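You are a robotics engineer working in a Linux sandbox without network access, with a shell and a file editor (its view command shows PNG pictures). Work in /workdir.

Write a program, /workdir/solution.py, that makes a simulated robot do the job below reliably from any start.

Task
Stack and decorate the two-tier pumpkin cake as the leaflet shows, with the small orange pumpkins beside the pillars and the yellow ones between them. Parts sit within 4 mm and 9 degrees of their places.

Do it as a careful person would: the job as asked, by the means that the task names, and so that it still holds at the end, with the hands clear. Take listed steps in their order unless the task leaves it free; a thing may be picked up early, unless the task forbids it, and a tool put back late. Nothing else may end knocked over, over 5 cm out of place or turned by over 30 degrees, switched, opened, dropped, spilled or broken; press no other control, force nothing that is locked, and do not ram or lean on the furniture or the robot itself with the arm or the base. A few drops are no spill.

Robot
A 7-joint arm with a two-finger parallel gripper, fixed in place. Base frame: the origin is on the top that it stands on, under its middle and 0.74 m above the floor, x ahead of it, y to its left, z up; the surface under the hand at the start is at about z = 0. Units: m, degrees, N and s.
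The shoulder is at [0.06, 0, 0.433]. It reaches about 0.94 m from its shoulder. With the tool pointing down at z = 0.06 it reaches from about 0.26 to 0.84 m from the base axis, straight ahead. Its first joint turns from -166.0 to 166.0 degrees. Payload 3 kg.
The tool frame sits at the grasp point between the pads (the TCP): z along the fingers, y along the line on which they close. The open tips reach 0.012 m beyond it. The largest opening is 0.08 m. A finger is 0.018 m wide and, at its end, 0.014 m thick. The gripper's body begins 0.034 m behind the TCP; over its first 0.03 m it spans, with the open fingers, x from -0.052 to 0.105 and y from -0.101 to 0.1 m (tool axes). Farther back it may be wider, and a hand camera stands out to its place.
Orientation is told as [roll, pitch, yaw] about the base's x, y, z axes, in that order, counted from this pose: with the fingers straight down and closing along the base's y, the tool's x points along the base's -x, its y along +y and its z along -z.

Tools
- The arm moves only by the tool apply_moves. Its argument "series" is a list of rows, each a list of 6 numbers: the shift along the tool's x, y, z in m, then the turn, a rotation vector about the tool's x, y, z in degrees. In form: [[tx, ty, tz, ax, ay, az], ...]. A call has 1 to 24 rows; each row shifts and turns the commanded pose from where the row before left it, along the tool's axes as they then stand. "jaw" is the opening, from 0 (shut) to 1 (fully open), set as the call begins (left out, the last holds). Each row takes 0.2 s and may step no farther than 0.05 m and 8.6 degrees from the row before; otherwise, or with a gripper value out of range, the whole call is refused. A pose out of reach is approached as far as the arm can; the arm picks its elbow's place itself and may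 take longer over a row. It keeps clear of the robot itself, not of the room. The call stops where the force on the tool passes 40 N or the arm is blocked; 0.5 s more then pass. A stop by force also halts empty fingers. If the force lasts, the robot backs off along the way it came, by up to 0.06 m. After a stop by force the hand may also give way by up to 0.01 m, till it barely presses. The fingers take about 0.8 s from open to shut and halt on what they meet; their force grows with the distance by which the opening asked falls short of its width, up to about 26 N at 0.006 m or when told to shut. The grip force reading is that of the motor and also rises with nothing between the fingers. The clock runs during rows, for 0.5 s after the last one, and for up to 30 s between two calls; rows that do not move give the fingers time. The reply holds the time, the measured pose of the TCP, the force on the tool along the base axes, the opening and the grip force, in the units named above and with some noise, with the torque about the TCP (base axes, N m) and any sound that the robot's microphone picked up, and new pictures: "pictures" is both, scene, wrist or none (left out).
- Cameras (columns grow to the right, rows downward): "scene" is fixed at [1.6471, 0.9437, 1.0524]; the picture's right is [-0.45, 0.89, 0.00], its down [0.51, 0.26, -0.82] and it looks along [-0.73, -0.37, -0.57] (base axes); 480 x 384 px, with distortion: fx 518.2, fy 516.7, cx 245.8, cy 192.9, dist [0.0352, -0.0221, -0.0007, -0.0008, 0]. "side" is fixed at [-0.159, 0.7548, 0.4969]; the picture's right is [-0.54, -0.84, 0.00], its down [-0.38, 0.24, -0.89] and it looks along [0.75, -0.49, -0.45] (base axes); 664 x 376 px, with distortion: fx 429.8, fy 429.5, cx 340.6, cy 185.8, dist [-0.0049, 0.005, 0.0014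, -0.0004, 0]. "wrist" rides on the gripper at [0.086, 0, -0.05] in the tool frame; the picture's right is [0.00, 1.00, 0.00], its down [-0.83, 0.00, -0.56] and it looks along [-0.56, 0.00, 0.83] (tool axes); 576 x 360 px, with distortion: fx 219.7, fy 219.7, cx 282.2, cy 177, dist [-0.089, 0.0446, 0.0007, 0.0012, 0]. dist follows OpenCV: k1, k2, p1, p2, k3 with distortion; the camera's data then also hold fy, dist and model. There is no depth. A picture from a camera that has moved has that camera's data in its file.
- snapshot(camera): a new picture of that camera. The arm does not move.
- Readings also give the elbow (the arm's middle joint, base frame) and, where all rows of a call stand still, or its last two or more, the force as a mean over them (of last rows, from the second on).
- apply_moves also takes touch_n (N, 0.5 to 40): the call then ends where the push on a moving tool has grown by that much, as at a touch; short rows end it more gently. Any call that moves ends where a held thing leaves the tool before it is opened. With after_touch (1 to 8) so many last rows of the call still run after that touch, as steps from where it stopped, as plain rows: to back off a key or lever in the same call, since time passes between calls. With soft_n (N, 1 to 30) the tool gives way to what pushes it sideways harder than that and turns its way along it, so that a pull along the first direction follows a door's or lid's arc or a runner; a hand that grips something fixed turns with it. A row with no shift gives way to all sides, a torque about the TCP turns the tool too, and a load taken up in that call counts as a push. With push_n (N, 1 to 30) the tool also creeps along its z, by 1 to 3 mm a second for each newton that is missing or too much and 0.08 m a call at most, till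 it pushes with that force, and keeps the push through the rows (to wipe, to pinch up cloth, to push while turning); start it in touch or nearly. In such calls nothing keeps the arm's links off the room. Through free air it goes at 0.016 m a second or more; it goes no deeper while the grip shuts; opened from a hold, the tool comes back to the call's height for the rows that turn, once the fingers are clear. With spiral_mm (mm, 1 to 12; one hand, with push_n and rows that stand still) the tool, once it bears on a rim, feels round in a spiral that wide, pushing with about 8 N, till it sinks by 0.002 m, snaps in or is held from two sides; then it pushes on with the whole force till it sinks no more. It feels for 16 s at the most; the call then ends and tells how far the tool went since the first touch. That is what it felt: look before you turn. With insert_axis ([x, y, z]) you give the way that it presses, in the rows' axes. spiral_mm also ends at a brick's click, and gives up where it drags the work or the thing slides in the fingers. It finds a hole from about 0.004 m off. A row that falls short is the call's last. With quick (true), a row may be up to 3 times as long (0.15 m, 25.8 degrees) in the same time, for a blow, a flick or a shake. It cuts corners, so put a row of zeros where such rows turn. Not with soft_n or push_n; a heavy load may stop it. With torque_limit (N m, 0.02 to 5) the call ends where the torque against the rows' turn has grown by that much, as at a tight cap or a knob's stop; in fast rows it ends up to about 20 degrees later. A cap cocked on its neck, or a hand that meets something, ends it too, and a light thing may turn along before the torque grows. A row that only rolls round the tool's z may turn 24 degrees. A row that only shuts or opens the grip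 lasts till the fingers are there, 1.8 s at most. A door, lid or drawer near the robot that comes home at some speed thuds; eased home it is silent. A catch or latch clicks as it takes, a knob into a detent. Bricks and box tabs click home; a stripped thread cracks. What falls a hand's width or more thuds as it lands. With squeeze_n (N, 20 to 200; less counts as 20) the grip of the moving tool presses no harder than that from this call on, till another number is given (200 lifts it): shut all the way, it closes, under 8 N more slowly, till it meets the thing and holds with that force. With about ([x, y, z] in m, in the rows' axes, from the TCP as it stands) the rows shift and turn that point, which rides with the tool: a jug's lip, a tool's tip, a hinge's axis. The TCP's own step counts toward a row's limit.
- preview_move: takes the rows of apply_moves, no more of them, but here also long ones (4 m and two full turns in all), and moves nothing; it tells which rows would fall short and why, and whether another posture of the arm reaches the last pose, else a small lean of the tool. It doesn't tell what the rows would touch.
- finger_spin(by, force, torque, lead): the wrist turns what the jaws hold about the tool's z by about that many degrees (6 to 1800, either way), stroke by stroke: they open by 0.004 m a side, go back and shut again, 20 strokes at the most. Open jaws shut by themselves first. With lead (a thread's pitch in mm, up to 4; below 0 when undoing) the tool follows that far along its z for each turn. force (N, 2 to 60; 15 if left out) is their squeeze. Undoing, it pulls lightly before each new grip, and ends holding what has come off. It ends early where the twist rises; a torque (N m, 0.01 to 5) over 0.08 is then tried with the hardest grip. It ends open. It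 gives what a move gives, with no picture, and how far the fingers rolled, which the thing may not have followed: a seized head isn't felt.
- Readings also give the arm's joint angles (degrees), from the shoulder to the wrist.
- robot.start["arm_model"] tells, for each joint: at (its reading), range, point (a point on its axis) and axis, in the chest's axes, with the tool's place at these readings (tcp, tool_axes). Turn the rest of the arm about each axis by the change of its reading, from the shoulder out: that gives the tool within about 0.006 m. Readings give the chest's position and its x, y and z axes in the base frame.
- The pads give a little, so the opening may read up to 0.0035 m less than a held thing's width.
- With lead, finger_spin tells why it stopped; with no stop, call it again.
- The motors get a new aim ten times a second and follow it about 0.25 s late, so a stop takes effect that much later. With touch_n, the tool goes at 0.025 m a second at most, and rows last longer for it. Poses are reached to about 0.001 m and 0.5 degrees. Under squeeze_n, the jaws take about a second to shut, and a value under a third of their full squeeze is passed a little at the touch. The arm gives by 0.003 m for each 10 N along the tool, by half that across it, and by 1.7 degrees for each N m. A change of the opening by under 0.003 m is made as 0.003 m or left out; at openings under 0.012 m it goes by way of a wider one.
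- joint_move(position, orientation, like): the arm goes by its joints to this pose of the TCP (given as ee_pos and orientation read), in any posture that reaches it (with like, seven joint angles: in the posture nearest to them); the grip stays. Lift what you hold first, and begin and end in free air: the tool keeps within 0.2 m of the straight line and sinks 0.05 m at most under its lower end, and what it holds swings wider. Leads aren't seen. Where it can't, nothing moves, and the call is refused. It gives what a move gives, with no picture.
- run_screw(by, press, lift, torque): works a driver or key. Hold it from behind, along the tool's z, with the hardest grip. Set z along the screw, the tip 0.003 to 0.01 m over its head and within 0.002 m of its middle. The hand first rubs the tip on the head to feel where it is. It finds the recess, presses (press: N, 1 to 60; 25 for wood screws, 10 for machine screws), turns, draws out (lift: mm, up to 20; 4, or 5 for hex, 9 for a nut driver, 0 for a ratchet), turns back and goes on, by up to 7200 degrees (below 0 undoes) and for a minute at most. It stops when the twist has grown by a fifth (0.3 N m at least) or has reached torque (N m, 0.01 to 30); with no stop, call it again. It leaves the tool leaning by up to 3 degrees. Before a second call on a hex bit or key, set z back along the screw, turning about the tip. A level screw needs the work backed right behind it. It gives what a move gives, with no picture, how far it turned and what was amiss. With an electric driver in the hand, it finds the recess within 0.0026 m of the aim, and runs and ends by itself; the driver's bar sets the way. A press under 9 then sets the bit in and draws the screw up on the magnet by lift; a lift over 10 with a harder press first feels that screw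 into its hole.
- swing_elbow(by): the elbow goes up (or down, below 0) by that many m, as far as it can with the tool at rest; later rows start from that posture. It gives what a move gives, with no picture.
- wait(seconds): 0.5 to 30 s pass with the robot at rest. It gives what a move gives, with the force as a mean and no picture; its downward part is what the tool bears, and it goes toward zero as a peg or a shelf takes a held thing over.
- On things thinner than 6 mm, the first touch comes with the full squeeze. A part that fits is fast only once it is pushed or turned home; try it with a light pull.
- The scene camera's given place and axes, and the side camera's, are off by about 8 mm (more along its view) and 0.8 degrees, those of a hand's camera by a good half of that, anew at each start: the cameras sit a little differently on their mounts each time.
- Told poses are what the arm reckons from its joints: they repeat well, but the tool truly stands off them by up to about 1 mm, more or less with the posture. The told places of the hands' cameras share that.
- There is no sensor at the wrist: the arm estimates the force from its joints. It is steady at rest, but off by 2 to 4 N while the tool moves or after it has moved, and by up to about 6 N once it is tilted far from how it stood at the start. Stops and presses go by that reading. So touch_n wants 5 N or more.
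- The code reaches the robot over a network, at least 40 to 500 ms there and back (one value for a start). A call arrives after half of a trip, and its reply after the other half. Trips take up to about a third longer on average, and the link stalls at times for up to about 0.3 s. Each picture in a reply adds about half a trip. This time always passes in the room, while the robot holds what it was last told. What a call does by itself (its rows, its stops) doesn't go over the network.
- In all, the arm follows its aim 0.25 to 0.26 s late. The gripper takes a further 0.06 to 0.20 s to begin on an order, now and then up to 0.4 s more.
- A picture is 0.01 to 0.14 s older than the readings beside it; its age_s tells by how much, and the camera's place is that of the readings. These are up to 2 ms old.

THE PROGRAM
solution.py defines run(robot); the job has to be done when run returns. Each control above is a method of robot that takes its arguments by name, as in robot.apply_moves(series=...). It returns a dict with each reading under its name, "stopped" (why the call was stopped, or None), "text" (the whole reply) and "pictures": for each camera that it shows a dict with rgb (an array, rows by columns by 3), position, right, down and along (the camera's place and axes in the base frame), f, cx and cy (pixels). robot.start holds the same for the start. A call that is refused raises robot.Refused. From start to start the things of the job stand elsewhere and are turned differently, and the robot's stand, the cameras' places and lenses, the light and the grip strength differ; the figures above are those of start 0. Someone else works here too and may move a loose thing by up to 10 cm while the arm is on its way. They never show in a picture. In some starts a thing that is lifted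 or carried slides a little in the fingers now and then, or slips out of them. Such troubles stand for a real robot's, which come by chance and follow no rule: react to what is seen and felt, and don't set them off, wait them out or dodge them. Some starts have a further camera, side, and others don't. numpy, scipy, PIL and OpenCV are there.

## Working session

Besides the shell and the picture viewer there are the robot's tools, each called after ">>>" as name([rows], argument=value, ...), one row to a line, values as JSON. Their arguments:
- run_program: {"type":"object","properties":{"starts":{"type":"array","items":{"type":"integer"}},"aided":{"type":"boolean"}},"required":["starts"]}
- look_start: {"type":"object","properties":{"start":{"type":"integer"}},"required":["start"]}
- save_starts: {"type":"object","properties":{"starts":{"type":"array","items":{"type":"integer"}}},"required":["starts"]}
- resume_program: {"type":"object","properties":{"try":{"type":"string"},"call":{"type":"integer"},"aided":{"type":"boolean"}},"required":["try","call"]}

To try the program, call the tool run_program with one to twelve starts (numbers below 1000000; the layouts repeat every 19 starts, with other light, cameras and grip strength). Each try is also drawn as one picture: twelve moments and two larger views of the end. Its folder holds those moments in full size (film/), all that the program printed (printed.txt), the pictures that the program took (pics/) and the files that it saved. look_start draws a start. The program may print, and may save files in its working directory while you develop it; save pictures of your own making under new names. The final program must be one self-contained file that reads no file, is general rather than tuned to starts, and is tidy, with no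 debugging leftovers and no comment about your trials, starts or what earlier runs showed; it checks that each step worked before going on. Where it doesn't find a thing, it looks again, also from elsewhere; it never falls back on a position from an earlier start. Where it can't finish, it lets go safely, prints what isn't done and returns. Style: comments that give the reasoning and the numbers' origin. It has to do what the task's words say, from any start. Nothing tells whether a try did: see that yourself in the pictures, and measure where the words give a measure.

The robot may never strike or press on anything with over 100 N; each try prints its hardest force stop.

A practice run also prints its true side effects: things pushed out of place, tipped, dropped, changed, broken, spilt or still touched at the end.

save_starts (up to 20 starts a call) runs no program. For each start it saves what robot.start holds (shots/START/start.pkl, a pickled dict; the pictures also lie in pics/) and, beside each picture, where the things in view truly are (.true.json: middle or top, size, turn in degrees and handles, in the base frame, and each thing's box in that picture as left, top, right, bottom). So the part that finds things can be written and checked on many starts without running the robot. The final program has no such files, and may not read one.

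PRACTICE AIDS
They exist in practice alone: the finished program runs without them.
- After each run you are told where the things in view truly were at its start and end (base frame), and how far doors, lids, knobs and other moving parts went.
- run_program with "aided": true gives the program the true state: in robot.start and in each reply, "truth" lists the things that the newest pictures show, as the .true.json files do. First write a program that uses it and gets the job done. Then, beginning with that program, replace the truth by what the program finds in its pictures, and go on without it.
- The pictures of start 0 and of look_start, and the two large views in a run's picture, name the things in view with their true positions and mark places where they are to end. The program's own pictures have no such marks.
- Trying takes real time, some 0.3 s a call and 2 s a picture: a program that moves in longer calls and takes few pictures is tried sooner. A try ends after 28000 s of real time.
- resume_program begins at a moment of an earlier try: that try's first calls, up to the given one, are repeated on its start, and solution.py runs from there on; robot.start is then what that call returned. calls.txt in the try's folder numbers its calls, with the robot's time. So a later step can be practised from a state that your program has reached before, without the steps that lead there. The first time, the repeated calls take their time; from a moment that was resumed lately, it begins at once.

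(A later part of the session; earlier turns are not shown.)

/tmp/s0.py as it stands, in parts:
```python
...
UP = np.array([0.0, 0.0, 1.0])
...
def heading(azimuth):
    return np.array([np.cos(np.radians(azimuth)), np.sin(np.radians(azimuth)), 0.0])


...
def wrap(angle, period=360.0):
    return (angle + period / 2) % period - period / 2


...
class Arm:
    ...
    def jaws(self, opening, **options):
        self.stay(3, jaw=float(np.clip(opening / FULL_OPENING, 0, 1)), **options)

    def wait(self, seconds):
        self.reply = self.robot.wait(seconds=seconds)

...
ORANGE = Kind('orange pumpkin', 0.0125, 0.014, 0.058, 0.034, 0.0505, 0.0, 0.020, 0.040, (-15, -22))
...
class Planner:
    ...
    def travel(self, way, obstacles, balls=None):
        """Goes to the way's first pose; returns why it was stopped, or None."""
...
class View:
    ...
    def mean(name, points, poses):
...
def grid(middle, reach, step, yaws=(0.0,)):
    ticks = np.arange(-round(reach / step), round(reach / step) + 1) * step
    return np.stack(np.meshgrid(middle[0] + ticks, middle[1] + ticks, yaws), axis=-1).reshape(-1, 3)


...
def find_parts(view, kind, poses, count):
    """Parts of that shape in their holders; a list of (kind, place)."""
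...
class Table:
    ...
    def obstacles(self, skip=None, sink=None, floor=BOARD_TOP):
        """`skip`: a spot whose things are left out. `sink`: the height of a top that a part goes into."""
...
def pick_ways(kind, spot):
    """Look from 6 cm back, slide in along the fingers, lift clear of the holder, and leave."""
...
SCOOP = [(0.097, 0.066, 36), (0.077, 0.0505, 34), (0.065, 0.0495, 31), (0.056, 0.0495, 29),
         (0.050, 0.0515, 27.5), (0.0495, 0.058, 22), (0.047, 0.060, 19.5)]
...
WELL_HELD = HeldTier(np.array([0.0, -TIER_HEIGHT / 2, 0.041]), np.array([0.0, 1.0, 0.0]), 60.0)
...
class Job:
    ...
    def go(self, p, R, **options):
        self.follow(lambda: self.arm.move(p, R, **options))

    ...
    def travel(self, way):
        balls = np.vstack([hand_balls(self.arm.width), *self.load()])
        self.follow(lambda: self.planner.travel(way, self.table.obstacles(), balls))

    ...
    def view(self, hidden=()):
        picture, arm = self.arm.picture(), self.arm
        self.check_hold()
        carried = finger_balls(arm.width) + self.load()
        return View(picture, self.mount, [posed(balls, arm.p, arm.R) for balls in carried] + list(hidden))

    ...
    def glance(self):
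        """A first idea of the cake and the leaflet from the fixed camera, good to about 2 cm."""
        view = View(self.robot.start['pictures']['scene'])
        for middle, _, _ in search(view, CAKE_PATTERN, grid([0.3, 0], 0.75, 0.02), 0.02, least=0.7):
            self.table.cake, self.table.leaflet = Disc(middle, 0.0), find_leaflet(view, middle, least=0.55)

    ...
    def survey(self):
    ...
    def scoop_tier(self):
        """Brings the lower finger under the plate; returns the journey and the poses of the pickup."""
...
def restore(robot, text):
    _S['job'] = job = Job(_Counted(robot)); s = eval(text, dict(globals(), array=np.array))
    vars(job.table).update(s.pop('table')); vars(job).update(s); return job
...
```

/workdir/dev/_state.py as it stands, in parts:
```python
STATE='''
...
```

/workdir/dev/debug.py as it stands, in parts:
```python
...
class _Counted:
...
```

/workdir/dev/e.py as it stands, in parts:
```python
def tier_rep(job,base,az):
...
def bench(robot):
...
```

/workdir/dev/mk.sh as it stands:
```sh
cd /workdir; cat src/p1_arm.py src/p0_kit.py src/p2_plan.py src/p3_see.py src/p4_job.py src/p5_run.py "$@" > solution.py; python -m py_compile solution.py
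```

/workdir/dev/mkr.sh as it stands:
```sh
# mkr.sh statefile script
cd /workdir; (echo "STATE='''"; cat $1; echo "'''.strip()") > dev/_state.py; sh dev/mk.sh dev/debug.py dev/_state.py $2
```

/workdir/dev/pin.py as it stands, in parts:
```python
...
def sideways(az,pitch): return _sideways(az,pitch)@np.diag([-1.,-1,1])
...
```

>>> resume_program(try="092_start11", call=292, aided=true)

```text
start 11: the program ran to its end; ended at 669 s after 66 calls; force stops 0; side effects: cake upper broken; cake upper is still touched; picture: runs/152_start11/film.png
truly, at the start (base frame, m): cake pillar middle [0.687, 0.38, 0.07], turned -169.0 degrees; cake pillar middle [0.751, 0.393, 0.07], turned -169.0 degrees; cake pillar middle [0.814, 0.406, 0.07], turned -169.0 degrees; small sugar pumpkin middle [0.223, 0.401, 0.036], turned -174.0 degrees; small sugar pumpkin middle [0.158, 0.394, 0.036], turned -174.0 degrees; small sugar pumpkin middle [0.165, 0.329, 0.036], turned -174.0 degrees; small sugar pumpkin middle [0.23, 0.336, 0.036], turned -174.0 degrees; small sugar pumpkin middle [0.093, 0.387, 0.036], turned -174.0 degrees; small sugar pumpkin middle [0.1, 0.322, 0.036], turned -174.0 degrees; small cake tier middle [0.781, 0.246, 0.073], turned -169.0 degrees; large sugar pumpkin middle [0.215, 0.239, 0.041], turned -174.0 degrees; cinnamon stick middle [0.13, 0.23, 0.032], turned -174.0 degrees; large cake tier middle [0.465, 0.255, 0.039], turned -180.0 degrees; cake leaflet middle [0.449, -0.026, 0.133], turned 178.0 degrees
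truly, at the end (base frame, m): cake pillar middle [0.465, 0.21, 0.07], turned -46.0 degrees; cake pillar middle [0.505, 0.278, 0.07], turned -113.0 degrees; cake pillar middle [0.425, 0.278, 0.07], turned -112.0 degrees; small sugar pumpkin middle [0.465, 0.174, 0.08], turned 6.0 degrees; small sugar pumpkin middle [0.536, 0.214, 0.08], turned 81.0 degrees; small sugar pumpkin middle [0.394, 0.295, 0.08], turned 172.0 degrees; small sugar pumpkin middle [0.464, 0.336, 0.08], turned -164.0 degrees; small sugar pumpkin middle [0.535, 0.295, 0.08], turned 147.0 degrees; small sugar pumpkin middle [0.394, 0.214, 0.08], turned 66.0 degrees; small cake tier middle [0.452, 0.264, 0.16], turned -175.0 degrees; large sugar pumpkin middle [0.215, 0.239, 0.041], turned -174.0 degrees; cinnamon stick middle [0.13, 0.23, 0.032], turned -174.0 degrees; large cake tier middle [0.465, 0.255, 0.039], turned -180.0 degrees; cake leaflet middle [0.449, -0.026, 0.133], turned 178.0 degrees; tier board middle [0.774, 0.281, 0.026], turned -169.0 degrees; decoration board middle [0.17, 0.285, 0.017], turned -174.0 degrees
(51, 45)
50.6/2S 46.0/7 46.0/6 | 50.4/2S 44.8/0S 45.2/2
DENT 3
46.2/3 40.8/7S 40.8/6 | 48.0/1 41.2/6S 41.2/5
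48.4/1 41.2/6S 41.2/5 | 47.8/0 41.2/5S 41.2/5
48.2/1 42.2/0S 42.2/3 | DENT 6
45.2/1 32.8/17S 39.6/10
45.0/0 36.8/5S 39.2/2 | DENT 10
```

```bash
cd /workdir; cat >> dev/e3.py <<'E'
def cage(robot,cases,over=0.010,reach=0.047):
    global OVERHANG
    OVERHANG=over; SCOOP[4:]=[(reach,0.0508,27.5),(reach+0.0003,0.058,22),(reach,0.061,19.5)]
    job=restore(robot,STATE); arm=job.arm; table=job.table
    rep=tier_rep(job,None,0); job.check_hold=lambda: None
    best=job.planner.best; cache={}
    def cbest(ways,ob,least=0.001):
        if least!=0.0005: return best(ways,ob,least)
        if not cache: cache[0]=best(ways,ob,least)
        return cache[0]
    job.planner.best=cbest
    def st(): return '%.1f/%.1f%s'%(arm.width*1e3,arm.squeeze,'S' if arm.reply['stopped'] else '')
    for w in cases:
        try: journey,poses=job.scoop_tier()
        except Trouble: return
        job.go(*poses[len(SCOOP)]); arm.jaws(w/1e3); a=st(); arm.wait(1)
        rep('%g over %.1f %s'%(w,(table.tier-table.board.middle)@heading(journey.azimuth)*1e3,a))
        job.held=WELL_HELD._replace(offset=journey.offset); az=journey.azimuth; p=poses[len(SCOOP)][0]
        for pose in poses[len(SCOOP)+1:-1]: job.go(*pose,step=0.004,turn=1.5)
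        if rep('   14')>0.06: return
        job.go(p+0.07*UP,sideways(az,0),step=0.006,turn=2); rep('    0')
        job.go(p+0.03*UP,sideways(az,14),step=0.006,turn=2); job.go(p+0.025*UP,sideways(az,20),step=0.006,turn=2); arm.wait(3)
        if rep('   20')>0.06: return
        job.go(*poses[len(SCOOP)+1],step=0.005); job.go(*poses[len(SCOOP)],step=0.003,turn=1.5)
        job.held=None; arm.jaws(0.08,squeeze_n=200)
        for pose in poses[len(SCOOP)-1::-1]: job.go(*pose,step=0.005 if pose is not poses[0] else 0.02,turn=2)
E
cp dev/e3.py dev/e.py; cat >> dev/e.py <<'E'
def run(robot): cage(robot,[50,51,51,52])
E
sh dev/mkr.sh runs/092_start11/state248_take_tier.txt dev/e.py
```

```text
(no output)
```

>>> resume_program(try="092_start11", call=248, aided=true)

```text
start 11: the program ran to its end; ended at 643 s after 84 calls; force stops 0; side effects: none; picture: runs/153_start11/film.png
truly, at the start (base frame, m): cake pillar middle [0.687, 0.38, 0.07], turned -169.0 degrees; cake pillar middle [0.751, 0.393, 0.07], turned -169.0 degrees; cake pillar middle [0.814, 0.406, 0.07], turned -169.0 degrees; small sugar pumpkin middle [0.223, 0.401, 0.036], turned -174.0 degrees; small sugar pumpkin middle [0.158, 0.394, 0.036], turned -174.0 degrees; small sugar pumpkin middle [0.165, 0.329, 0.036], turned -174.0 degrees; small sugar pumpkin middle [0.23, 0.336, 0.036], turned -174.0 degrees; small sugar pumpkin middle [0.093, 0.387, 0.036], turned -174.0 degrees; small sugar pumpkin middle [0.1, 0.322, 0.036], turned -174.0 degrees; small cake tier middle [0.781, 0.246, 0.073], turned -169.0 degrees; large sugar pumpkin middle [0.215, 0.239, 0.041], turned -174.0 degrees; cinnamon stick middle [0.13, 0.23, 0.032], turned -174.0 degrees; large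 cake tier middle [0.465, 0.255, 0.039], turned -180.0 degrees; cake leaflet middle [0.449, -0.026, 0.133], turned 178.0 degrees
truly, at the end (base frame, m): cake pillar middle [0.465, 0.21, 0.07], turned -46.0 degrees; cake pillar middle [0.505, 0.278, 0.07], turned -113.0 degrees; cake pillar middle [0.426, 0.278, 0.07], turned -121.0 degrees; small sugar pumpkin middle [0.465, 0.174, 0.08], turned 6.0 degrees; small sugar pumpkin middle [0.536, 0.214, 0.08], turned 81.0 degrees; small sugar pumpkin middle [0.394, 0.295, 0.08], turned 172.0 degrees; small sugar pumpkin middle [0.465, 0.336, 0.08], turned -164.0 degrees; small sugar pumpkin middle [0.536, 0.295, 0.08], turned 147.0 degrees; small sugar pumpkin middle [0.394, 0.214, 0.08], turned 66.0 degrees; small cake tier middle [0.833, 0.291, 0.059], turned -170.0 degrees; large sugar pumpkin middle [0.215, 0.239, 0.041], turned -174.0 degrees; cinnamon stick middle [0.13, 0.23, 0.032], turned -174.0 degrees; tier board middle [0.774, 0.281, 0.026], turned -169.0 degrees; large cake tier middle [0.465, 0.255, 0.039], turned -180.0 degrees; cake leaflet middle [0.449, -0.026, 0.133], turned 178.0 degrees
50 over 9.6 48.4/3.0S  tilt 18.6 roll -0.1 yaw -169 [  0.2 -26.8  38.4] 48.4/2.6 
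   14  tilt 15.5 roll 0.2 yaw -169 [  0.2 -28.   38.3] 48.8/3.7 
    0  tilt 2.1 roll 0.1 yaw -168 [  0.  -28.1  38. ] 48.8/4.5 
   20  tilt 22.3 roll 0.0 yaw -170 [  0.1 -28.8  38.4] 48.8/4.0 
51 over 9.4 50.2/1.1S  tilt 18.4 roll 0.3 yaw -167 [  0.8 -26.5  39.3] 50.2/1.0 
   14  tilt 33.4 roll -0.1 yaw -170 [  0.7 -38.2  39.4] 50.0/0.4 
    0  tilt 21.0 roll 1.1 yaw -170 [   0.6 -128.2   91.3] 49.8/0.1 
   20  tilt 21.0 roll 1.1 yaw -170 [ -0.1 -47.1 114.3] 49.8/0.1
```

```bash
cd /workdir
cat >> dev/e3.py <<'E'
def scan(robot,plans,n=12):
    job,arm,P,rep,st,enter,call=bench(robot); Z=[0.0]*6
    def c(rows,**k): arm.reply=job.robot.apply_moves(series=rows,**k); return '%.1f%s'%(arm.width*1e3,'S' if arm.reply['stopped'] else '')
    enter(); less=0; ref=None
    for w,sq in plans:
        print(w,sq,end=': ')
        for i in range(n):
            c([Z],jaw=1,squeeze_n=200); a=c([Z],jaw=(w-less)/80,squeeze_n=sq); arm.wait(1.0); F=[]
            for k in range(3): c([Z]); F.append(arm.squeeze)
            h=arm.width*1e3+np.mean(F)/0.75; ref=ref or h
            print('%s>%.1f/%.1f'%(a,arm.width*1e3,np.mean(F)),end=' ',flush=True)
            if h<ref-1.6:
                less+=round(ref-h); ref=h; print('DENT',less)
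                if less>7: return
        print()
E
cp dev/e3.py dev/e.py; cat >> dev/e.py <<'E'
def run(robot): scan(robot,[(50,200),(49,200),(48,20),(48,200),(47,200)],10)
E
sh dev/mkr.sh runs/092_start11/state292_add_part.txt dev/e.py
```

```text
(no output)
```

>>> resume_program(try="092_start11", call=292, aided=true)

```text
start 11: the program ran to its end; ended at 924 s after 242 calls; force stops 0; side effects: cake upper broken; cake upper is still touched; picture: runs/154_start11/film.png
truly, at the start (base frame, m): cake pillar middle [0.687, 0.38, 0.07], turned -169.0 degrees; cake pillar middle [0.751, 0.393, 0.07], turned -169.0 degrees; cake pillar middle [0.814, 0.406, 0.07], turned -169.0 degrees; small sugar pumpkin middle [0.223, 0.401, 0.036], turned -174.0 degrees; small sugar pumpkin middle [0.158, 0.394, 0.036], turned -174.0 degrees; small sugar pumpkin middle [0.165, 0.329, 0.036], turned -174.0 degrees; small sugar pumpkin middle [0.23, 0.336, 0.036], turned -174.0 degrees; small sugar pumpkin middle [0.093, 0.387, 0.036], turned -174.0 degrees; small sugar pumpkin middle [0.1, 0.322, 0.036], turned -174.0 degrees; small cake tier middle [0.781, 0.246, 0.073], turned -169.0 degrees; large sugar pumpkin middle [0.215, 0.239, 0.041], turned -174.0 degrees; cinnamon stick middle [0.13, 0.23, 0.032], turned -174.0 degrees; large cake tier middle [0.465, 0.255, 0.039], turned -180.0 degrees; cake leaflet middle [0.449, -0.026, 0.133], turned 178.0 degrees
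truly, at the end (base frame, m): cake pillar middle [0.465, 0.21, 0.07], turned -46.0 degrees; cake pillar middle [0.504, 0.278, 0.07], turned -113.0 degrees; cake pillar middle [0.425, 0.278, 0.07], turned -113.0 degrees; small sugar pumpkin middle [0.464, 0.174, 0.08], turned 6.0 degrees; small sugar pumpkin middle [0.535, 0.214, 0.08], turned 81.0 degrees; small sugar pumpkin middle [0.394, 0.295, 0.08], turned 172.0 degrees; small sugar pumpkin middle [0.464, 0.336, 0.08], turned -164.0 degrees; small sugar pumpkin middle [0.535, 0.295, 0.08], turned 147.0 degrees; small sugar pumpkin middle [0.394, 0.215, 0.08], turned 66.0 degrees; small cake tier middle [0.458, 0.265, 0.156], turned -175.0 degrees; large sugar pumpkin middle [0.215, 0.239, 0.041], turned -174.0 degrees; cinnamon stick middle [0.13, 0.23, 0.032], turned -174.0 degrees; large cake tier middle [0.465, 0.255, 0.039], turned -180.0 degrees; cake leaflet middle [0.449, -0.026, 0.133], turned 178.0 degrees; tier board middle [0.774, 0.281, 0.026], turned -169.0 degrees; decoration board middle [0.17, 0.285, 0.017], turned -174.0 degrees
50 200: 48.6S>48.6/3.2 50.2>50.2/2.3 48.2S>48.2/3.9 43.0S>49.8/1.5 49.0S>48.8/1.6 DENT 2
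45.8S>48.0/1.8 47.4S>47.2/1.9 47.6S>47.4/2.4 46.8S>46.4/2.4 48.0>48.0/1.7 
49 200: 45.6S>45.6/3.1 46.6S>46.6/2.5 47.2>47.2/1.7 45.6S>45.6/2.7 DENT 4
45.4>45.4/3.0 43.6S>43.4/5.1 45.6S>44.4/2.1 DENT 6
41.4S>41.2/4.2 41.8S>41.8/3.8 41.8S>41.6/3.9 
48 20: 41.6S>41.6/3.7 42.4>41.8/3.4 41.8S>41.8/3.5 42.0S>42.0/3.5 42.2>41.8/3.2 41.6S>41.6/3.8 41.6S>41.6/3.9 42.2>42.2/3.2 41.8S>41.8/3.6 41.8S>41.8/3.6 
48 200: 41.6S>41.6/4.0 40.4S>40.2/5.6 40.6S>40.4/5.2 40.4S>40.4/5.4 40.4S>40.4/5.6 40.4S>40.4/5.4 42.8S>42.2/2.6 37.8S>42.4/2.2 DENT 8
```

```bash
cd /workdir; cp dev/e3.py dev/e.py; cat >> dev/e.py <<'E'
def run(robot): scan(robot,[(47,20)],50)
E
sh dev/mkr.sh runs/092_start11/state292_add_part.txt dev/e.py
```

```text
(no output)
```

>>> resume_program(try="092_start11", call=292, aided=true)

```text
start 11: the program ran to its end; ended at 682 s after 74 calls; force stops 0; side effects: cake upper broken; cake upper is still touched; picture: runs/155_start11/film.png
truly, at the start (base frame, m): cake pillar middle [0.687, 0.38, 0.07], turned -169.0 degrees; cake pillar middle [0.751, 0.393, 0.07], turned -169.0 degrees; cake pillar middle [0.814, 0.406, 0.07], turned -169.0 degrees; small sugar pumpkin middle [0.223, 0.401, 0.036], turned -174.0 degrees; small sugar pumpkin middle [0.158, 0.394, 0.036], turned -174.0 degrees; small sugar pumpkin middle [0.165, 0.329, 0.036], turned -174.0 degrees; small sugar pumpkin middle [0.23, 0.336, 0.036], turned -174.0 degrees; small sugar pumpkin middle [0.093, 0.387, 0.036], turned -174.0 degrees; small sugar pumpkin middle [0.1, 0.322, 0.036], turned -174.0 degrees; small cake tier middle [0.781, 0.246, 0.073], turned -169.0 degrees; large sugar pumpkin middle [0.215, 0.239, 0.041], turned -174.0 degrees; cinnamon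 stick middle [0.13, 0.23, 0.032], turned -174.0 degrees; large cake tier middle [0.465, 0.255, 0.039], turned -180.0 degrees; cake leaflet middle [0.449, -0.026, 0.133], turned 178.0 degrees
truly, at the end (base frame, m): cake pillar middle [0.465, 0.21, 0.07], turned -46.0 degrees; cake pillar middle [0.505, 0.278, 0.07], turned -113.0 degrees; cake pillar middle [0.425, 0.278, 0.07], turned -112.0 degrees; small sugar pumpkin middle [0.465, 0.174, 0.08], turned 6.0 degrees; small sugar pumpkin middle [0.536, 0.214, 0.08], turned 81.0 degrees; small sugar pumpkin middle [0.394, 0.295, 0.08], turned 172.0 degrees; small sugar pumpkin middle [0.464, 0.336, 0.08], turned -164.0 degrees; small sugar pumpkin middle [0.535, 0.295, 0.08], turned 147.0 degrees; small sugar pumpkin middle [0.394, 0.214, 0.08], turned 66.0 degrees; small cake tier middle [0.452, 0.263, 0.161], turned -176.0 degrees; large sugar pumpkin middle [0.215, 0.239, 0.041], turned -174.0 degrees; cinnamon stick middle [0.13, 0.23, 0.032], turned -174.0 degrees; large cake tier middle [0.465, 0.255, 0.039], turned -180.0 degrees; cake leaflet middle [0.449, -0.026, 0.133], turned 178.0 degrees; tier board middle [0.774, 0.281, 0.026], turned -169.0 degrees; decoration board middle [0.17, 0.285, 0.017], turned -174.0 degrees
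47 20: 47.2S>47.2/4.8 46.8S>46.8/5.0 47.2>47.2/4.6 47.8>47.2/4.6 46.8S>47.0/4.4 47.2>47.2/4.4 46.6S>46.6/4.9 47.2S>47.2/2.1 DENT 4
43.4>43.4/5.5 41.2>43.2/2.0 DENT 8
```

```bash
cd /workdir; cp dev/e3.py dev/e.py; cat >> dev/e.py <<'E'
def run(robot):
    _S['job']=job=Job(_Counted(robot)); arm=job.arm; table=job.table; Z=[0.0]*6
    def c(rows,**k): arm.reply=job.robot.apply_moves(series=rows,**k); return '%.1f/%.1f%s'%(arm.width*1e3,arm.squeeze,'S' if arm.reply['stopped'] else '')
    def T(f):
        t=arm.reply['clock']; f(); return arm.reply['clock']-t
    ws=[]; d=[]; lat=[]
    for i in range(10):
        d.append(T(lambda:c([Z],jaw=(30+i*0.77+20*(i%2))/80))); ws.append(arm.width*1e3); lat.append(T(lambda:c([Z])))
    q=min(np.arange(0.15,0.5,0.002)[::-1],key=lambda q:np.abs(wrap(np.array(ws),q)).mean()/q**0.5)
    print('lat %.2f jaw %.2f q %.2f'%(np.median(lat)-0.7,np.median(d)-np.median(lat),q),end=' ')
    job.glance(); job.survey(); kind=ORANGE
    way,spot=[(w,s) for w,s in ((job.planner.best(pick_ways(kind,s),table.obstacles(skip=s)),s) for k,s in table.waiting if k is kind) if w][0]
    arm.jaws(kind.opening); job.travel(way)
    f=find_parts(job.view(),kind,grid(spot,0.006,0.003),1); poses=[(p+f[0][1]-spot,R) for p,R in way.poses]
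    job.go(*poses[1]); job.go(*poses[2],step=0.008)
    for w in (0,21,17): c([Z],jaw=w/80); print(w,c([Z]),end=' '); c([Z],jaw=0.5)
    job.go(*poses[0]); print(); job.check_hold=lambda: None
    for ws in ((51,51),(51,51),(46,46)):
        try: journey,poses=job.scoop_tier()
        except Trouble: return
        job.go(*poses[len(SCOOP)])
        for w in ws:
            a=c([Z],jaw=w/80); arm.wait(1); print('%s>%s'%(a,c([Z])),end=' '); c([Z],jaw=1)
        for pose in poses[len(SCOOP)-1::-1]: job.go(*pose,step=0.005 if pose is not poses[0] else 0.02,turn=2)
E
sh dev/mk.sh dev/debug.py dev/e.py
```

```text
(no output)
```

>>> run_program(starts=[19,20,22,23,25,26,27,29], aided=true)

```text
start 19: the program ran to its end; ended at 356 s after 182 calls; force stops 0; side effects: none; picture: runs/156_start19/film.png
truly, at the start (base frame, m): cake pillar middle [0.684, 0.355, 0.07], turned -177.0 degrees; cake pillar middle [0.749, 0.358, 0.07], turned -177.0 degrees; cake pillar middle [0.814, 0.362, 0.07], turned -177.0 degrees; small sugar pumpkin middle [0.262, 0.37, 0.036], turned -178.0 degrees; small sugar pumpkin middle [0.198, 0.368, 0.036], turned -178.0 degrees; small sugar pumpkin middle [0.2, 0.303, 0.036], turned -178.0 degrees; small sugar pumpkin middle [0.265, 0.305, 0.036], turned -178.0 degrees; small sugar pumpkin middle [0.133, 0.365, 0.036], turned -178.0 degrees; small sugar pumpkin middle [0.135, 0.3, 0.036], turned -178.0 degrees; small cake tier middle [0.757, 0.209, 0.073], turned -177.0 degrees; large sugar pumpkin middle [0.244, 0.21, 0.041], turned -178.0 degrees; cinnamon stick middle [0.159, 0.206, 0.032], turned -178.0 degrees; cake leaflet middle [0.465, -0.025, 0.133], turned 180.0 degrees; large cake tier middle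 [0.465, 0.255, 0.039], turned -180.0 degrees; tier board middle [0.755, 0.243, 0.026], turned -177.0 degrees; decoration board middle [0.202, 0.258, 0.017], turned -178.0 degrees
truly, at the end (base frame, m): cake pillar middle [0.684, 0.355, 0.07], turned -177.0 degrees; cake pillar middle [0.749, 0.358, 0.07], turned -177.0 degrees; cake pillar middle [0.814, 0.362, 0.07], turned -177.0 degrees; small sugar pumpkin middle [0.262, 0.37, 0.036], turned -178.0 degrees; small sugar pumpkin middle [0.198, 0.368, 0.036], turned -178.0 degrees; small sugar pumpkin middle [0.2, 0.302, 0.036], turned -177.0 degrees; small sugar pumpkin middle [0.265, 0.305, 0.036], turned -178.0 degrees; small sugar pumpkin middle [0.133, 0.365, 0.036], turned -178.0 degrees; small sugar pumpkin middle [0.135, 0.3, 0.036], turned -178.0 degrees; small cake tier middle [0.76, 0.21, 0.073], turned -177.0 degrees; large sugar pumpkin middle [0.244, 0.209, 0.041], turned -178.0 degrees; cinnamon stick middle [0.159, 0.206, 0.032], turned -178.0 degrees; tier board middle [0.755, 0.243, 0.026], turned -177.0 degrees; large cake tier middle [0.465, 0.255, 0.039], turned -180.0 degrees; cake leaflet middle [0.465, -0.025, 0.133], turned 180.0 degrees
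lat 0.40 jaw 0.40 q 0.20 0 23.9/38.7 21 24.2/19.2 17 23.9/38.8 
51.5/1.1>51.2/1.1 51.5/2.3>51.2/1.2 51.5/1.3>51.2/1.5 51.5/1.9>51.5/0.8 47.1/4.5>46.8/4.5 47.1/3.8>47.1/3.4

start 20: the program ran to its end; ended at 349 s after 199 calls; force stops 0; side effects: none; picture: runs/156_start20/film.png
truly, at the start (base frame, m): cake pillar middle [0.724, -0.263, 0.07], turned 140.0 degrees; cake pillar middle [0.773, -0.305, 0.07], turned 140.0 degrees; cake pillar middle [0.823, -0.348, 0.07], turned 140.0 degrees; small sugar pumpkin middle [0.424, 0.072, 0.036], turned 138.0 degrees; small sugar pumpkin middle [0.376, 0.116, 0.036], turned 138.0 degrees; small sugar pumpkin middle [0.332, 0.068, 0.036], turned 138.0 degrees; small sugar pumpkin middle [0.38, 0.024, 0.036], turned 138.0 degrees; small sugar pumpkin middle [0.328, 0.16, 0.036], turned 138.0 degrees; small sugar pumpkin middle [0.284, 0.112, 0.036], turned 138.0 degrees; small cake tier middle [0.676, -0.42, 0.073], turned 140.0 degrees; large sugar pumpkin middle [0.297, -0.029, 0.041], turned 138.0 degrees; cinnamon stick middle [0.235, 0.028, 0.032], turned 138.0 degrees; large cake tier middle [0.474, -0.184, 0.039], turned 135.0 degrees; decoration board middle [0.302, 0.035, 0.017], turned 138.0 degrees; cake leaflet middle [0.275, -0.379, 0.133], turned 134.0 degrees
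truly, at the end (base frame, m): cake pillar middle [0.725, -0.264, 0.07], turned 140.0 degrees; cake pillar middle [0.775, -0.306, 0.07], turned 140.0 degrees; cake pillar middle [0.824, -0.347, 0.07], turned 140.0 degrees; small sugar pumpkin middle [0.424, 0.072, 0.036], turned 138.0 degrees; small sugar pumpkin middle [0.376, 0.116, 0.036], turned 138.0 degrees; small sugar pumpkin middle [0.332, 0.068, 0.036], turned 138.0 degrees; small sugar pumpkin middle [0.38, 0.024, 0.036], turned 138.0 degrees; small sugar pumpkin middle [0.328, 0.16, 0.036], turned 138.0 degrees; small sugar pumpkin middle [0.284, 0.112, 0.036], turned 138.0 degrees; small cake tier middle [0.688, -0.422, 0.071], turned 139.0 degrees; large sugar pumpkin middle [0.297, -0.029, 0.041], turned 138.0 degrees; cinnamon stick middle [0.235, 0.028, 0.032], turned 138.0 degrees; tier board middle [0.701, -0.394, 0.026], turned 140.0 degrees; large cake tier middle [0.474, -0.184, 0.039], turned 135.0 degrees; cake leaflet middle [0.275, -0.379, 0.133], turned 134.0 degrees
lat 0.20 jaw 0.30 q 0.31 0 23.9/25.8 21 24.2/15.4 17 23.9/25.8 
49.3/2.7S>51.2/1.4 44.6/7.6S>51.2/2.1 49.9/2.7S>50.5/1.3 51.2/1.5>51.2/1.3S 45.9/5.8>46.2/2.0S 44.6/2.4S>44.3/3.1

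start 22: the program ran to its end; ended at 296 s after 183 calls; force stops 0; side effects: none; picture: runs/156_start22/film.png
truly, at the start (base frame, m): cake pillar middle [0.659, 0.374, 0.07], turned -175.0 degrees; cake pillar middle [0.724, 0.38, 0.07], turned -175.0 degrees; cake pillar middle [0.789, 0.385, 0.07], turned -175.0 degrees; small sugar pumpkin middle [0.244, 0.382, 0.036], turned -170.0 degrees; small sugar pumpkin middle [0.18, 0.371, 0.036], turned -170.0 degrees; small sugar pumpkin middle [0.191, 0.307, 0.036], turned -170.0 degrees; small sugar pumpkin middle [0.255, 0.318, 0.036], turned -170.0 degrees; small sugar pumpkin middle [0.116, 0.36, 0.036], turned -170.0 degrees; small sugar pumpkin middle [0.127, 0.296, 0.036], turned -170.0 degrees; small cake tier middle [0.736, 0.23, 0.073], turned -175.0 degrees; large sugar pumpkin middle [0.247, 0.22, 0.041], turned -170.0 degrees; cinnamon stick middle [0.164, 0.206, 0.032], turned -170.0 degrees; large cake tier middle [0.465, 0.255, 0.039], turned -180.0 degrees; decoration board middle [0.199, 0.263, 0.017], turned -170.0 degrees
truly, at the end (base frame, m): cake pillar middle [0.659, 0.374, 0.07], turned -175.0 degrees; cake pillar middle [0.724, 0.38, 0.07], turned -175.0 degrees; cake pillar middle [0.789, 0.385, 0.07], turned -175.0 degrees; small sugar pumpkin middle [0.244, 0.382, 0.036], turned -170.0 degrees; small sugar pumpkin middle [0.18, 0.371, 0.036], turned -170.0 degrees; small sugar pumpkin middle [0.191, 0.307, 0.036], turned -170.0 degrees; small sugar pumpkin middle [0.255, 0.318, 0.036], turned -170.0 degrees; small sugar pumpkin middle [0.116, 0.36, 0.036], turned -170.0 degrees; small sugar pumpkin middle [0.127, 0.296, 0.036], turned -170.0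 degrees; small cake tier middle [0.738, 0.233, 0.073], turned -178.0 degrees; large sugar pumpkin middle [0.247, 0.22, 0.041], turned -170.0 degrees; cinnamon stick middle [0.164, 0.206, 0.032], turned -170.0 degrees; tier board middle [0.733, 0.265, 0.026], turned -175.0 degrees; large cake tier middle [0.465, 0.255, 0.039], turned -180.0 degrees; cake leaflet middle [0.487, -0.025, 0.133], turned -176.0 degrees
lat 0.10 jaw 0.25 q 0.38 0 23.9/35.5 21 24.3/12.1 17 23.9/31.0 
51.3/1.7>51.3/1.5 51.3/1.8>51.3/1.5 51.7/2.2>51.3/1.3 51.7/1.4>51.3/1.3 47.1/4.1>47.1/3.3 47.1/3.7>47.1/3.7

start 23: the program ran to its end; ended at 324 s after 169 calls; force stops 0; side effects: none; picture: runs/156_start23/film.png
truly, at the start (base frame, m): cake pillar middle [0.699, 0.398, 0.07], turned 180.0 degrees; cake pillar middle [0.764, 0.398, 0.07], turned 180.0 degrees; cake pillar middle [0.829, 0.397, 0.07], turned 180.0 degrees; small sugar pumpkin middle [0.262, 0.381, 0.036], turned 177.0 degrees; small sugar pumpkin middle [0.197, 0.384, 0.036], turned 177.0 degrees; small sugar pumpkin middle [0.194, 0.319, 0.036], turned 177.0 degrees; small sugar pumpkin middle [0.259, 0.316, 0.036], turned 177.0 degrees; small sugar pumpkin middle [0.132, 0.387, 0.036], turned 177.0 degrees; small sugar pumpkin middle [0.129, 0.322, 0.036], turned 177.0 degrees; small cake tier middle [0.763, 0.248, 0.073], turned 180.0 degrees; large sugar pumpkin middle [0.23, 0.223, 0.041], turned 177.0 degrees; cinnamon stick middle [0.145, 0.227, 0.032], turned 177.0 degrees; cake leaflet middle [0.504, -0.032, 0.133], turned 176.0 degrees; large cake tier middle [0.465, 0.255, 0.039], turned -180.0 degrees
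truly, at the end (base frame, m): cake pillar middle [0.699, 0.398, 0.07], turned 180.0 degrees; cake pillar middle [0.764, 0.398, 0.07], turned 180.0 degrees; cake pillar middle [0.829, 0.397, 0.07], turned 180.0 degrees; small sugar pumpkin middle [0.262, 0.381, 0.036], turned 177.0 degrees; small sugar pumpkin middle [0.197, 0.384, 0.036], turned 177.0 degrees; small sugar pumpkin middle [0.194, 0.319, 0.036], turned 177.0 degrees; small sugar pumpkin middle [0.259, 0.316, 0.036], turned 177.0 degrees; small sugar pumpkin middle [0.132, 0.387, 0.036], turned 177.0 degrees; small sugar pumpkin middle [0.129, 0.322, 0.036], turned 177.0 degrees; small cake tier middle [0.766, 0.249, 0.073], turned -179.0 degrees; large sugar pumpkin middle [0.23, 0.223, 0.041], turned 177.0 degrees; cinnamon stick middle [0.145, 0.227, 0.032], turned 177.0 degrees; tier board middle [0.763, 0.283, 0.026], turned 180.0 degrees; large cake tier middle [0.465, 0.255, 0.039], turned -180.0 degrees; cake leaflet middle [0.504, -0.032, 0.133], turned 176.0 degrees
lat 0.45 jaw 0.25 q 0.15 0 23.7/35.6 21 24.0/21.2 17 23.7/35.6 
48.3/3.5S>49.5/2.0 49.5/3.4S>49.2/2.3 48.6/3.2S>49.8/1.9 48.6/2.4S>50.4/2.0 45.0/5.5S>45.0/4.8 44.1/5.4S>45.6/4.0

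start 25: the program ran to its end; ended at 298 s after 175 calls; force stops 0; side effects: none; picture: runs/156_start25/film.png
truly, at the start (base frame, m): cake pillar middle [0.676, 0.378, 0.07], turned -177.0 degrees; cake pillar middle [0.741, 0.381, 0.07], turned -177.0 degrees; cake pillar middle [0.805, 0.385, 0.07], turned -177.0 degrees; small sugar pumpkin middle [0.255, 0.394, 0.036], turned -174.0 degrees; small sugar pumpkin middle [0.19, 0.387, 0.036], turned -174.0 degrees; small sugar pumpkin middle [0.197, 0.322, 0.036], turned -174.0 degrees; small sugar pumpkin middle [0.262, 0.33, 0.036], turned -174.0 degrees; small sugar pumpkin middle [0.126, 0.38, 0.036], turned -174.0 degrees; small sugar pumpkin middle [0.133, 0.315, 0.036], turned -174.0 degrees; small cake tier middle [0.749, 0.232, 0.073], turned -177.0 degrees; large sugar pumpkin middle [0.248, 0.232, 0.041], turned -174.0 degrees; cinnamon stick middle [0.163, 0.223, 0.032], turned -174.0 degrees; decoration board middle [0.203, 0.278, 0.017], turned -174.0 degrees; large cake tier middle [0.465, 0.255, 0.039], turned 180.0 degrees
truly, at the end (base frame, m): cake pillar middle [0.676, 0.378, 0.07], turned -176.0 degrees; cake pillar middle [0.741, 0.382, 0.07], turned -176.0 degrees; cake pillar middle [0.806, 0.386, 0.07], turned -176.0 degrees; small sugar pumpkin middle [0.255, 0.394, 0.036], turned -174.0 degrees; small sugar pumpkin middle [0.19, 0.387, 0.036], turned -174.0 degrees; small sugar pumpkin middle [0.197, 0.322, 0.036], turned -174.0 degrees; small sugar pumpkin middle [0.262, 0.33, 0.036], turned -174.0 degrees; small sugar pumpkin middle [0.126, 0.379, 0.036], turned -174.0 degrees; small sugar pumpkin middle [0.133, 0.315, 0.036], turned -174.0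 degrees; small cake tier middle [0.753, 0.234, 0.073], turned -179.0 degrees; large sugar pumpkin middle [0.248, 0.232, 0.041], turned -174.0 degrees; cinnamon stick middle [0.163, 0.223, 0.032], turned -174.0 degrees; tier board middle [0.748, 0.267, 0.026], turned -177.0 degrees; large cake tier middle [0.465, 0.255, 0.039], turned 180.0 degrees; cake leaflet middle [0.462, -0.028, 0.133], turned 179.0 degrees
lat 0.20 jaw 0.35 q 0.35 0 24.1/21.1 21 24.5/9.6 17 24.1/21.0 
51.8/1.9>51.4/1.1 51.4/1.3S>51.4/0.8 51.4/1.4>51.4/1.8 51.4/1.7>51.1/1.4 46.9/2.5>46.9/3.8 47.6/3.2>47.6/3.3

start 26: the program ran to its end; ended at 321 s after 167 calls; force stops 0; side effects: none; picture: runs/156_start26/film.png
truly, at the start (base frame, m): cake pillar middle [0.664, 0.368, 0.07], turned -169.0 degrees; cake pillar middle [0.728, 0.381, 0.07], turned -169.0 degrees; cake pillar middle [0.791, 0.394, 0.07], turned -169.0 degrees; small sugar pumpkin middle [0.207, 0.406, 0.036], turned -164.0 degrees; small sugar pumpkin middle [0.145, 0.388, 0.036], turned -164.0 degrees; small sugar pumpkin middle [0.163, 0.326, 0.036], turned -164.0 degrees; small sugar pumpkin middle [0.226, 0.344, 0.036], turned -164.0 degrees; small sugar pumpkin middle [0.083, 0.37, 0.036], turned -164.0 degrees; small sugar pumpkin middle [0.101, 0.307, 0.036], turned -164.0 degrees; small cake tier middle [0.757, 0.234, 0.073], turned -169.0 degrees; large sugar pumpkin middle [0.228, 0.246, 0.041], turned -164.0 degrees; cinnamon stick middle [0.147, 0.222, 0.032], turned -164.0 degrees; large cake tier middle [0.465, 0.255, 0.039], turned -180.0 degrees; cake leaflet middle [0.436, -0.031, 0.133], turned -174.0 degrees; decoration board middle [0.176, 0.282, 0.017], turned -164.0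 degrees
truly, at the end (base frame, m): cake pillar middle [0.664, 0.368, 0.07], turned -169.0 degrees; cake pillar middle [0.728, 0.381, 0.07], turned -169.0 degrees; cake pillar middle [0.791, 0.394, 0.07], turned -169.0 degrees; small sugar pumpkin middle [0.207, 0.406, 0.036], turned -164.0 degrees; small sugar pumpkin middle [0.145, 0.388, 0.036], turned -164.0 degrees; small sugar pumpkin middle [0.164, 0.325, 0.036], turned -164.0 degrees; small sugar pumpkin middle [0.226, 0.344, 0.036], turned -164.0 degrees; small sugar pumpkin middle [0.083, 0.37, 0.036], turned -164.0 degrees; small sugar pumpkin middle [0.101, 0.307, 0.036], turned -164.0 degrees; small cake tier middle [0.764, 0.239, 0.072], turned -168.0 degrees; large sugar pumpkin middle [0.229, 0.246, 0.041], turned -164.0 degrees; cinnamon stick middle [0.147, 0.222, 0.032], turned -164.0 degrees; tier board middle [0.75, 0.268, 0.026], turned -169.0 degrees; large cake tier middle [0.465, 0.255, 0.039], turned -180.0 degrees; cake leaflet middle [0.436, -0.031, 0.133], turned -174.0 degrees
lat 0.40 jaw 0.40 q 0.35 0 24.1/22.2 21 24.1/14.6 17 24.1/23.1 
49.3/2.3S>50.8/1.2 49.0/4.0S>51.4/1.0 49.0/2.9S>52.2/0.8S 49.3/2.7S>50.0/1.9 40.9/10.7S>45.8/2.7 44.8/4.4S>44.4/3.9

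start 27: the program ran to its end; ended at 256 s after 166 calls; force stops 0; side effects: none; picture: runs/156_start27/film.png
truly, at the start (base frame, m): cake pillar middle [0.686, 0.39, 0.07], turned 174.0 degrees; cake pillar middle [0.75, 0.383, 0.07], turned 174.0 degrees; cake pillar middle [0.815, 0.376, 0.07], turned 174.0 degrees; small sugar pumpkin middle [0.258, 0.399, 0.036], turned 172.0 degrees; small sugar pumpkin middle [0.194, 0.408, 0.036], turned 172.0 degrees; small sugar pumpkin middle [0.185, 0.343, 0.036], turned 172.0 degrees; small sugar pumpkin middle [0.249, 0.334, 0.036], turned 172.0 degrees; small sugar pumpkin middle [0.13, 0.416, 0.036], turned 172.0 degrees; small sugar pumpkin middle [0.121, 0.352, 0.036], turned 172.0 degrees; small cake tier middle [0.734, 0.234, 0.073], turned 174.0 degrees; large sugar pumpkin middle [0.212, 0.244, 0.041], turned 172.0 degrees; cinnamon stick middle [0.128, 0.255, 0.032], turned 172.0 degrees; cake leaflet middle [0.448, -0.025, 0.133], turned 177.0 degrees; large cake tier middle [0.465, 0.255, 0.039], turned 180.0 degrees
truly, at the end (base frame, m): cake pillar middle [0.686, 0.39, 0.07], turned 174.0 degrees; cake pillar middle [0.75, 0.383, 0.07], turned 174.0 degrees; cake pillar middle [0.815, 0.376, 0.07], turned 174.0 degrees; small sugar pumpkin middle [0.258, 0.399, 0.036], turned 172.0 degrees; small sugar pumpkin middle [0.194, 0.408, 0.036], turned 172.0 degrees; small sugar pumpkin middle [0.186, 0.343, 0.036], turned 172.0 degrees; small sugar pumpkin middle [0.249, 0.334, 0.036], turned 172.0 degrees; small sugar pumpkin middle [0.13, 0.416, 0.036], turned 172.0 degrees; small sugar pumpkin middle [0.121, 0.352, 0.036], turned 172.0 degrees; small cake tier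 middle [0.74, 0.236, 0.072], turned 175.0 degrees; large sugar pumpkin middle [0.212, 0.244, 0.041], turned 172.0 degrees; cinnamon stick middle [0.128, 0.255, 0.032], turned 172.0 degrees; tier board middle [0.738, 0.268, 0.026], turned 174.0 degrees; large cake tier middle [0.465, 0.255, 0.039], turned 180.0 degrees; cake leaflet middle [0.448, -0.025, 0.133], turned 177.0 degrees
lat 0.10 jaw 0.30 q 0.31 0 23.9/28.3 21 24.1/15.7 17 23.9/27.4 
49.2/1.9S>44.8/7.9 50.7/0.2S>50.9/1.6 44.6/8.8S>51.1/1.2 44.6/9.5S>50.9/1.3 41.4/14.2S>46.4/1.6 44.6/4.0S>44.3/3.2

start 29: the program crashed; ended at 134 s after 85 calls; force stops 1, the hardest at 40 N; side effects: none; picture: runs/156_start29/film.png
truly, at the start (base frame, m): cake pillar middle [0.707, 0.389, 0.07], turned 168.0 degrees; cake pillar middle [0.77, 0.376, 0.07], turned 168.0 degrees; cake pillar middle [0.834, 0.363, 0.07], turned 168.0 degrees; small sugar pumpkin middle [0.231, 0.419, 0.036], turned -170.0 degrees; small sugar pumpkin middle [0.167, 0.407, 0.036], turned -170.0 degrees; small sugar pumpkin middle [0.178, 0.343, 0.036], turned -170.0 degrees; small sugar pumpkin middle [0.242, 0.355, 0.036], turned -170.0 degrees; small sugar pumpkin middle [0.103, 0.396, 0.036], turned -170.0 degrees; small sugar pumpkin middle [0.114, 0.332, 0.036], turned -170.0 degrees; small cake tier middle [0.74, 0.229, 0.073], turned 168.0 degrees; large sugar pumpkin middle [0.234, 0.257, 0.041], turned -170.0 degrees; cinnamon stick middle [0.15, 0.242, 0.032], turned -170.0 degrees; large cake tier middle [0.465, 0.255, 0.039], turned -180.0 degrees; decoration board middle [0.186, 0.299, 0.017], turned -170.0 degrees; cake leaflet middle [0.445, -0.028, 0.133], turned -178.0 degrees
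truly, at the end (base frame, m): cake pillar middle [0.707, 0.389, 0.07], turned 169.0 degrees; cake pillar middle [0.771, 0.376, 0.07], turned 169.0 degrees; cake pillar middle [0.834, 0.363, 0.07], turned 169.0 degrees; small sugar pumpkin middle [0.231, 0.419, 0.036], turned -170.0 degrees; small sugar pumpkin middle [0.167, 0.407, 0.036], turned -170.0 degrees; small sugar pumpkin middle [0.179, 0.344, 0.036], turned -170.0 degrees; small sugar pumpkin middle [0.242, 0.355, 0.036], turned -170.0 degrees; small sugar pumpkin middle [0.103, 0.396, 0.036], turned -170.0 degrees; small sugar pumpkin middle [0.114, 0.332, 0.036], turned -170.0 degrees; small cake tier middle [0.746, 0.233, 0.073], turned 168.0 degrees; large sugar pumpkin middle [0.234, 0.257, 0.041], turned -170.0 degrees; cinnamon stick middle [0.15, 0.242, 0.032], turned -170.0 degrees; tier board middle [0.748, 0.263, 0.026], turned 169.0 degrees; large cake tier middle [0.465, 0.255, 0.039], turned -180.0 degrees; cake leaflet middle [0.445, -0.028, 0.133], turned -178.0 degrees
lat 0.10 jaw 0.40 q 0.18 0 23.9/31.6 21 24.3/15.1 17 23.9/31.5 
51.3/0.9>51.3/1.8 50.4/1.7S>50.4/1.8 Traceback (most recent call last):
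  File "<frozen runpy>", line 203, in _run_module_as_main
  File "<frozen runpy>", line 88, in _run_code
  File "solution.py", line 1808, in run
    for pose in poses[len(SCOOP)-1::-1]: job.go(*pose,step=0.005 if pose is not poses[0] else 0.02,turn=2)
                                         ~~~~~~^^^^^^^^^^^^^^^^^^^^^^^^^^^^^^^^^^^^^^^^^^^^^^^^^^^^^^^^^^^
  File "solution.py", line 1127, in go
    self.follow(lambda: self.arm.move(p, R, **options))
    ~~~~~~~~~~~^^^^^^^^^^^^^^^^^^^^^^^^^^^^^^^^^^^^^^^^
  File "solution.py", line 1124, in follow
    raise Trouble(f'the arm was stopped ({stopped})')
<run_path>.Trouble: the arm was stopped (stopped in row 2: the force on the tool passed its limit at 40 N (the readings are from after the stop); the commanded pose is now the measured one)
```

```bash
cd /workdir; ls; wc -l src/*.py; cat dev/mk.sh dev/mkr.sh
```

```text
__pycache__
dev
pics
runs
shots
solution.py
src
src_sandwich
start0
   51 src/p0_kit.py
  191 src/p1_arm.py
  175 src/p2_plan.py
  430 src/p3_see.py
  236 src/p4_job.py
  457 src/p5_run.py
 1540 total
cd /workdir; cat src/p1_arm.py src/p0_kit.py src/p2_plan.py src/p3_see.py src/p4_job.py src/p5_run.py "$@" > solution.py; python -m py_compile solution.py
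# mkr.sh statefile script
cd /workdir; (echo "STATE='''"; cat $1; echo "'''.strip()") > dev/_state.py; sh dev/mk.sh dev/debug.py dev/_state.py $2
```

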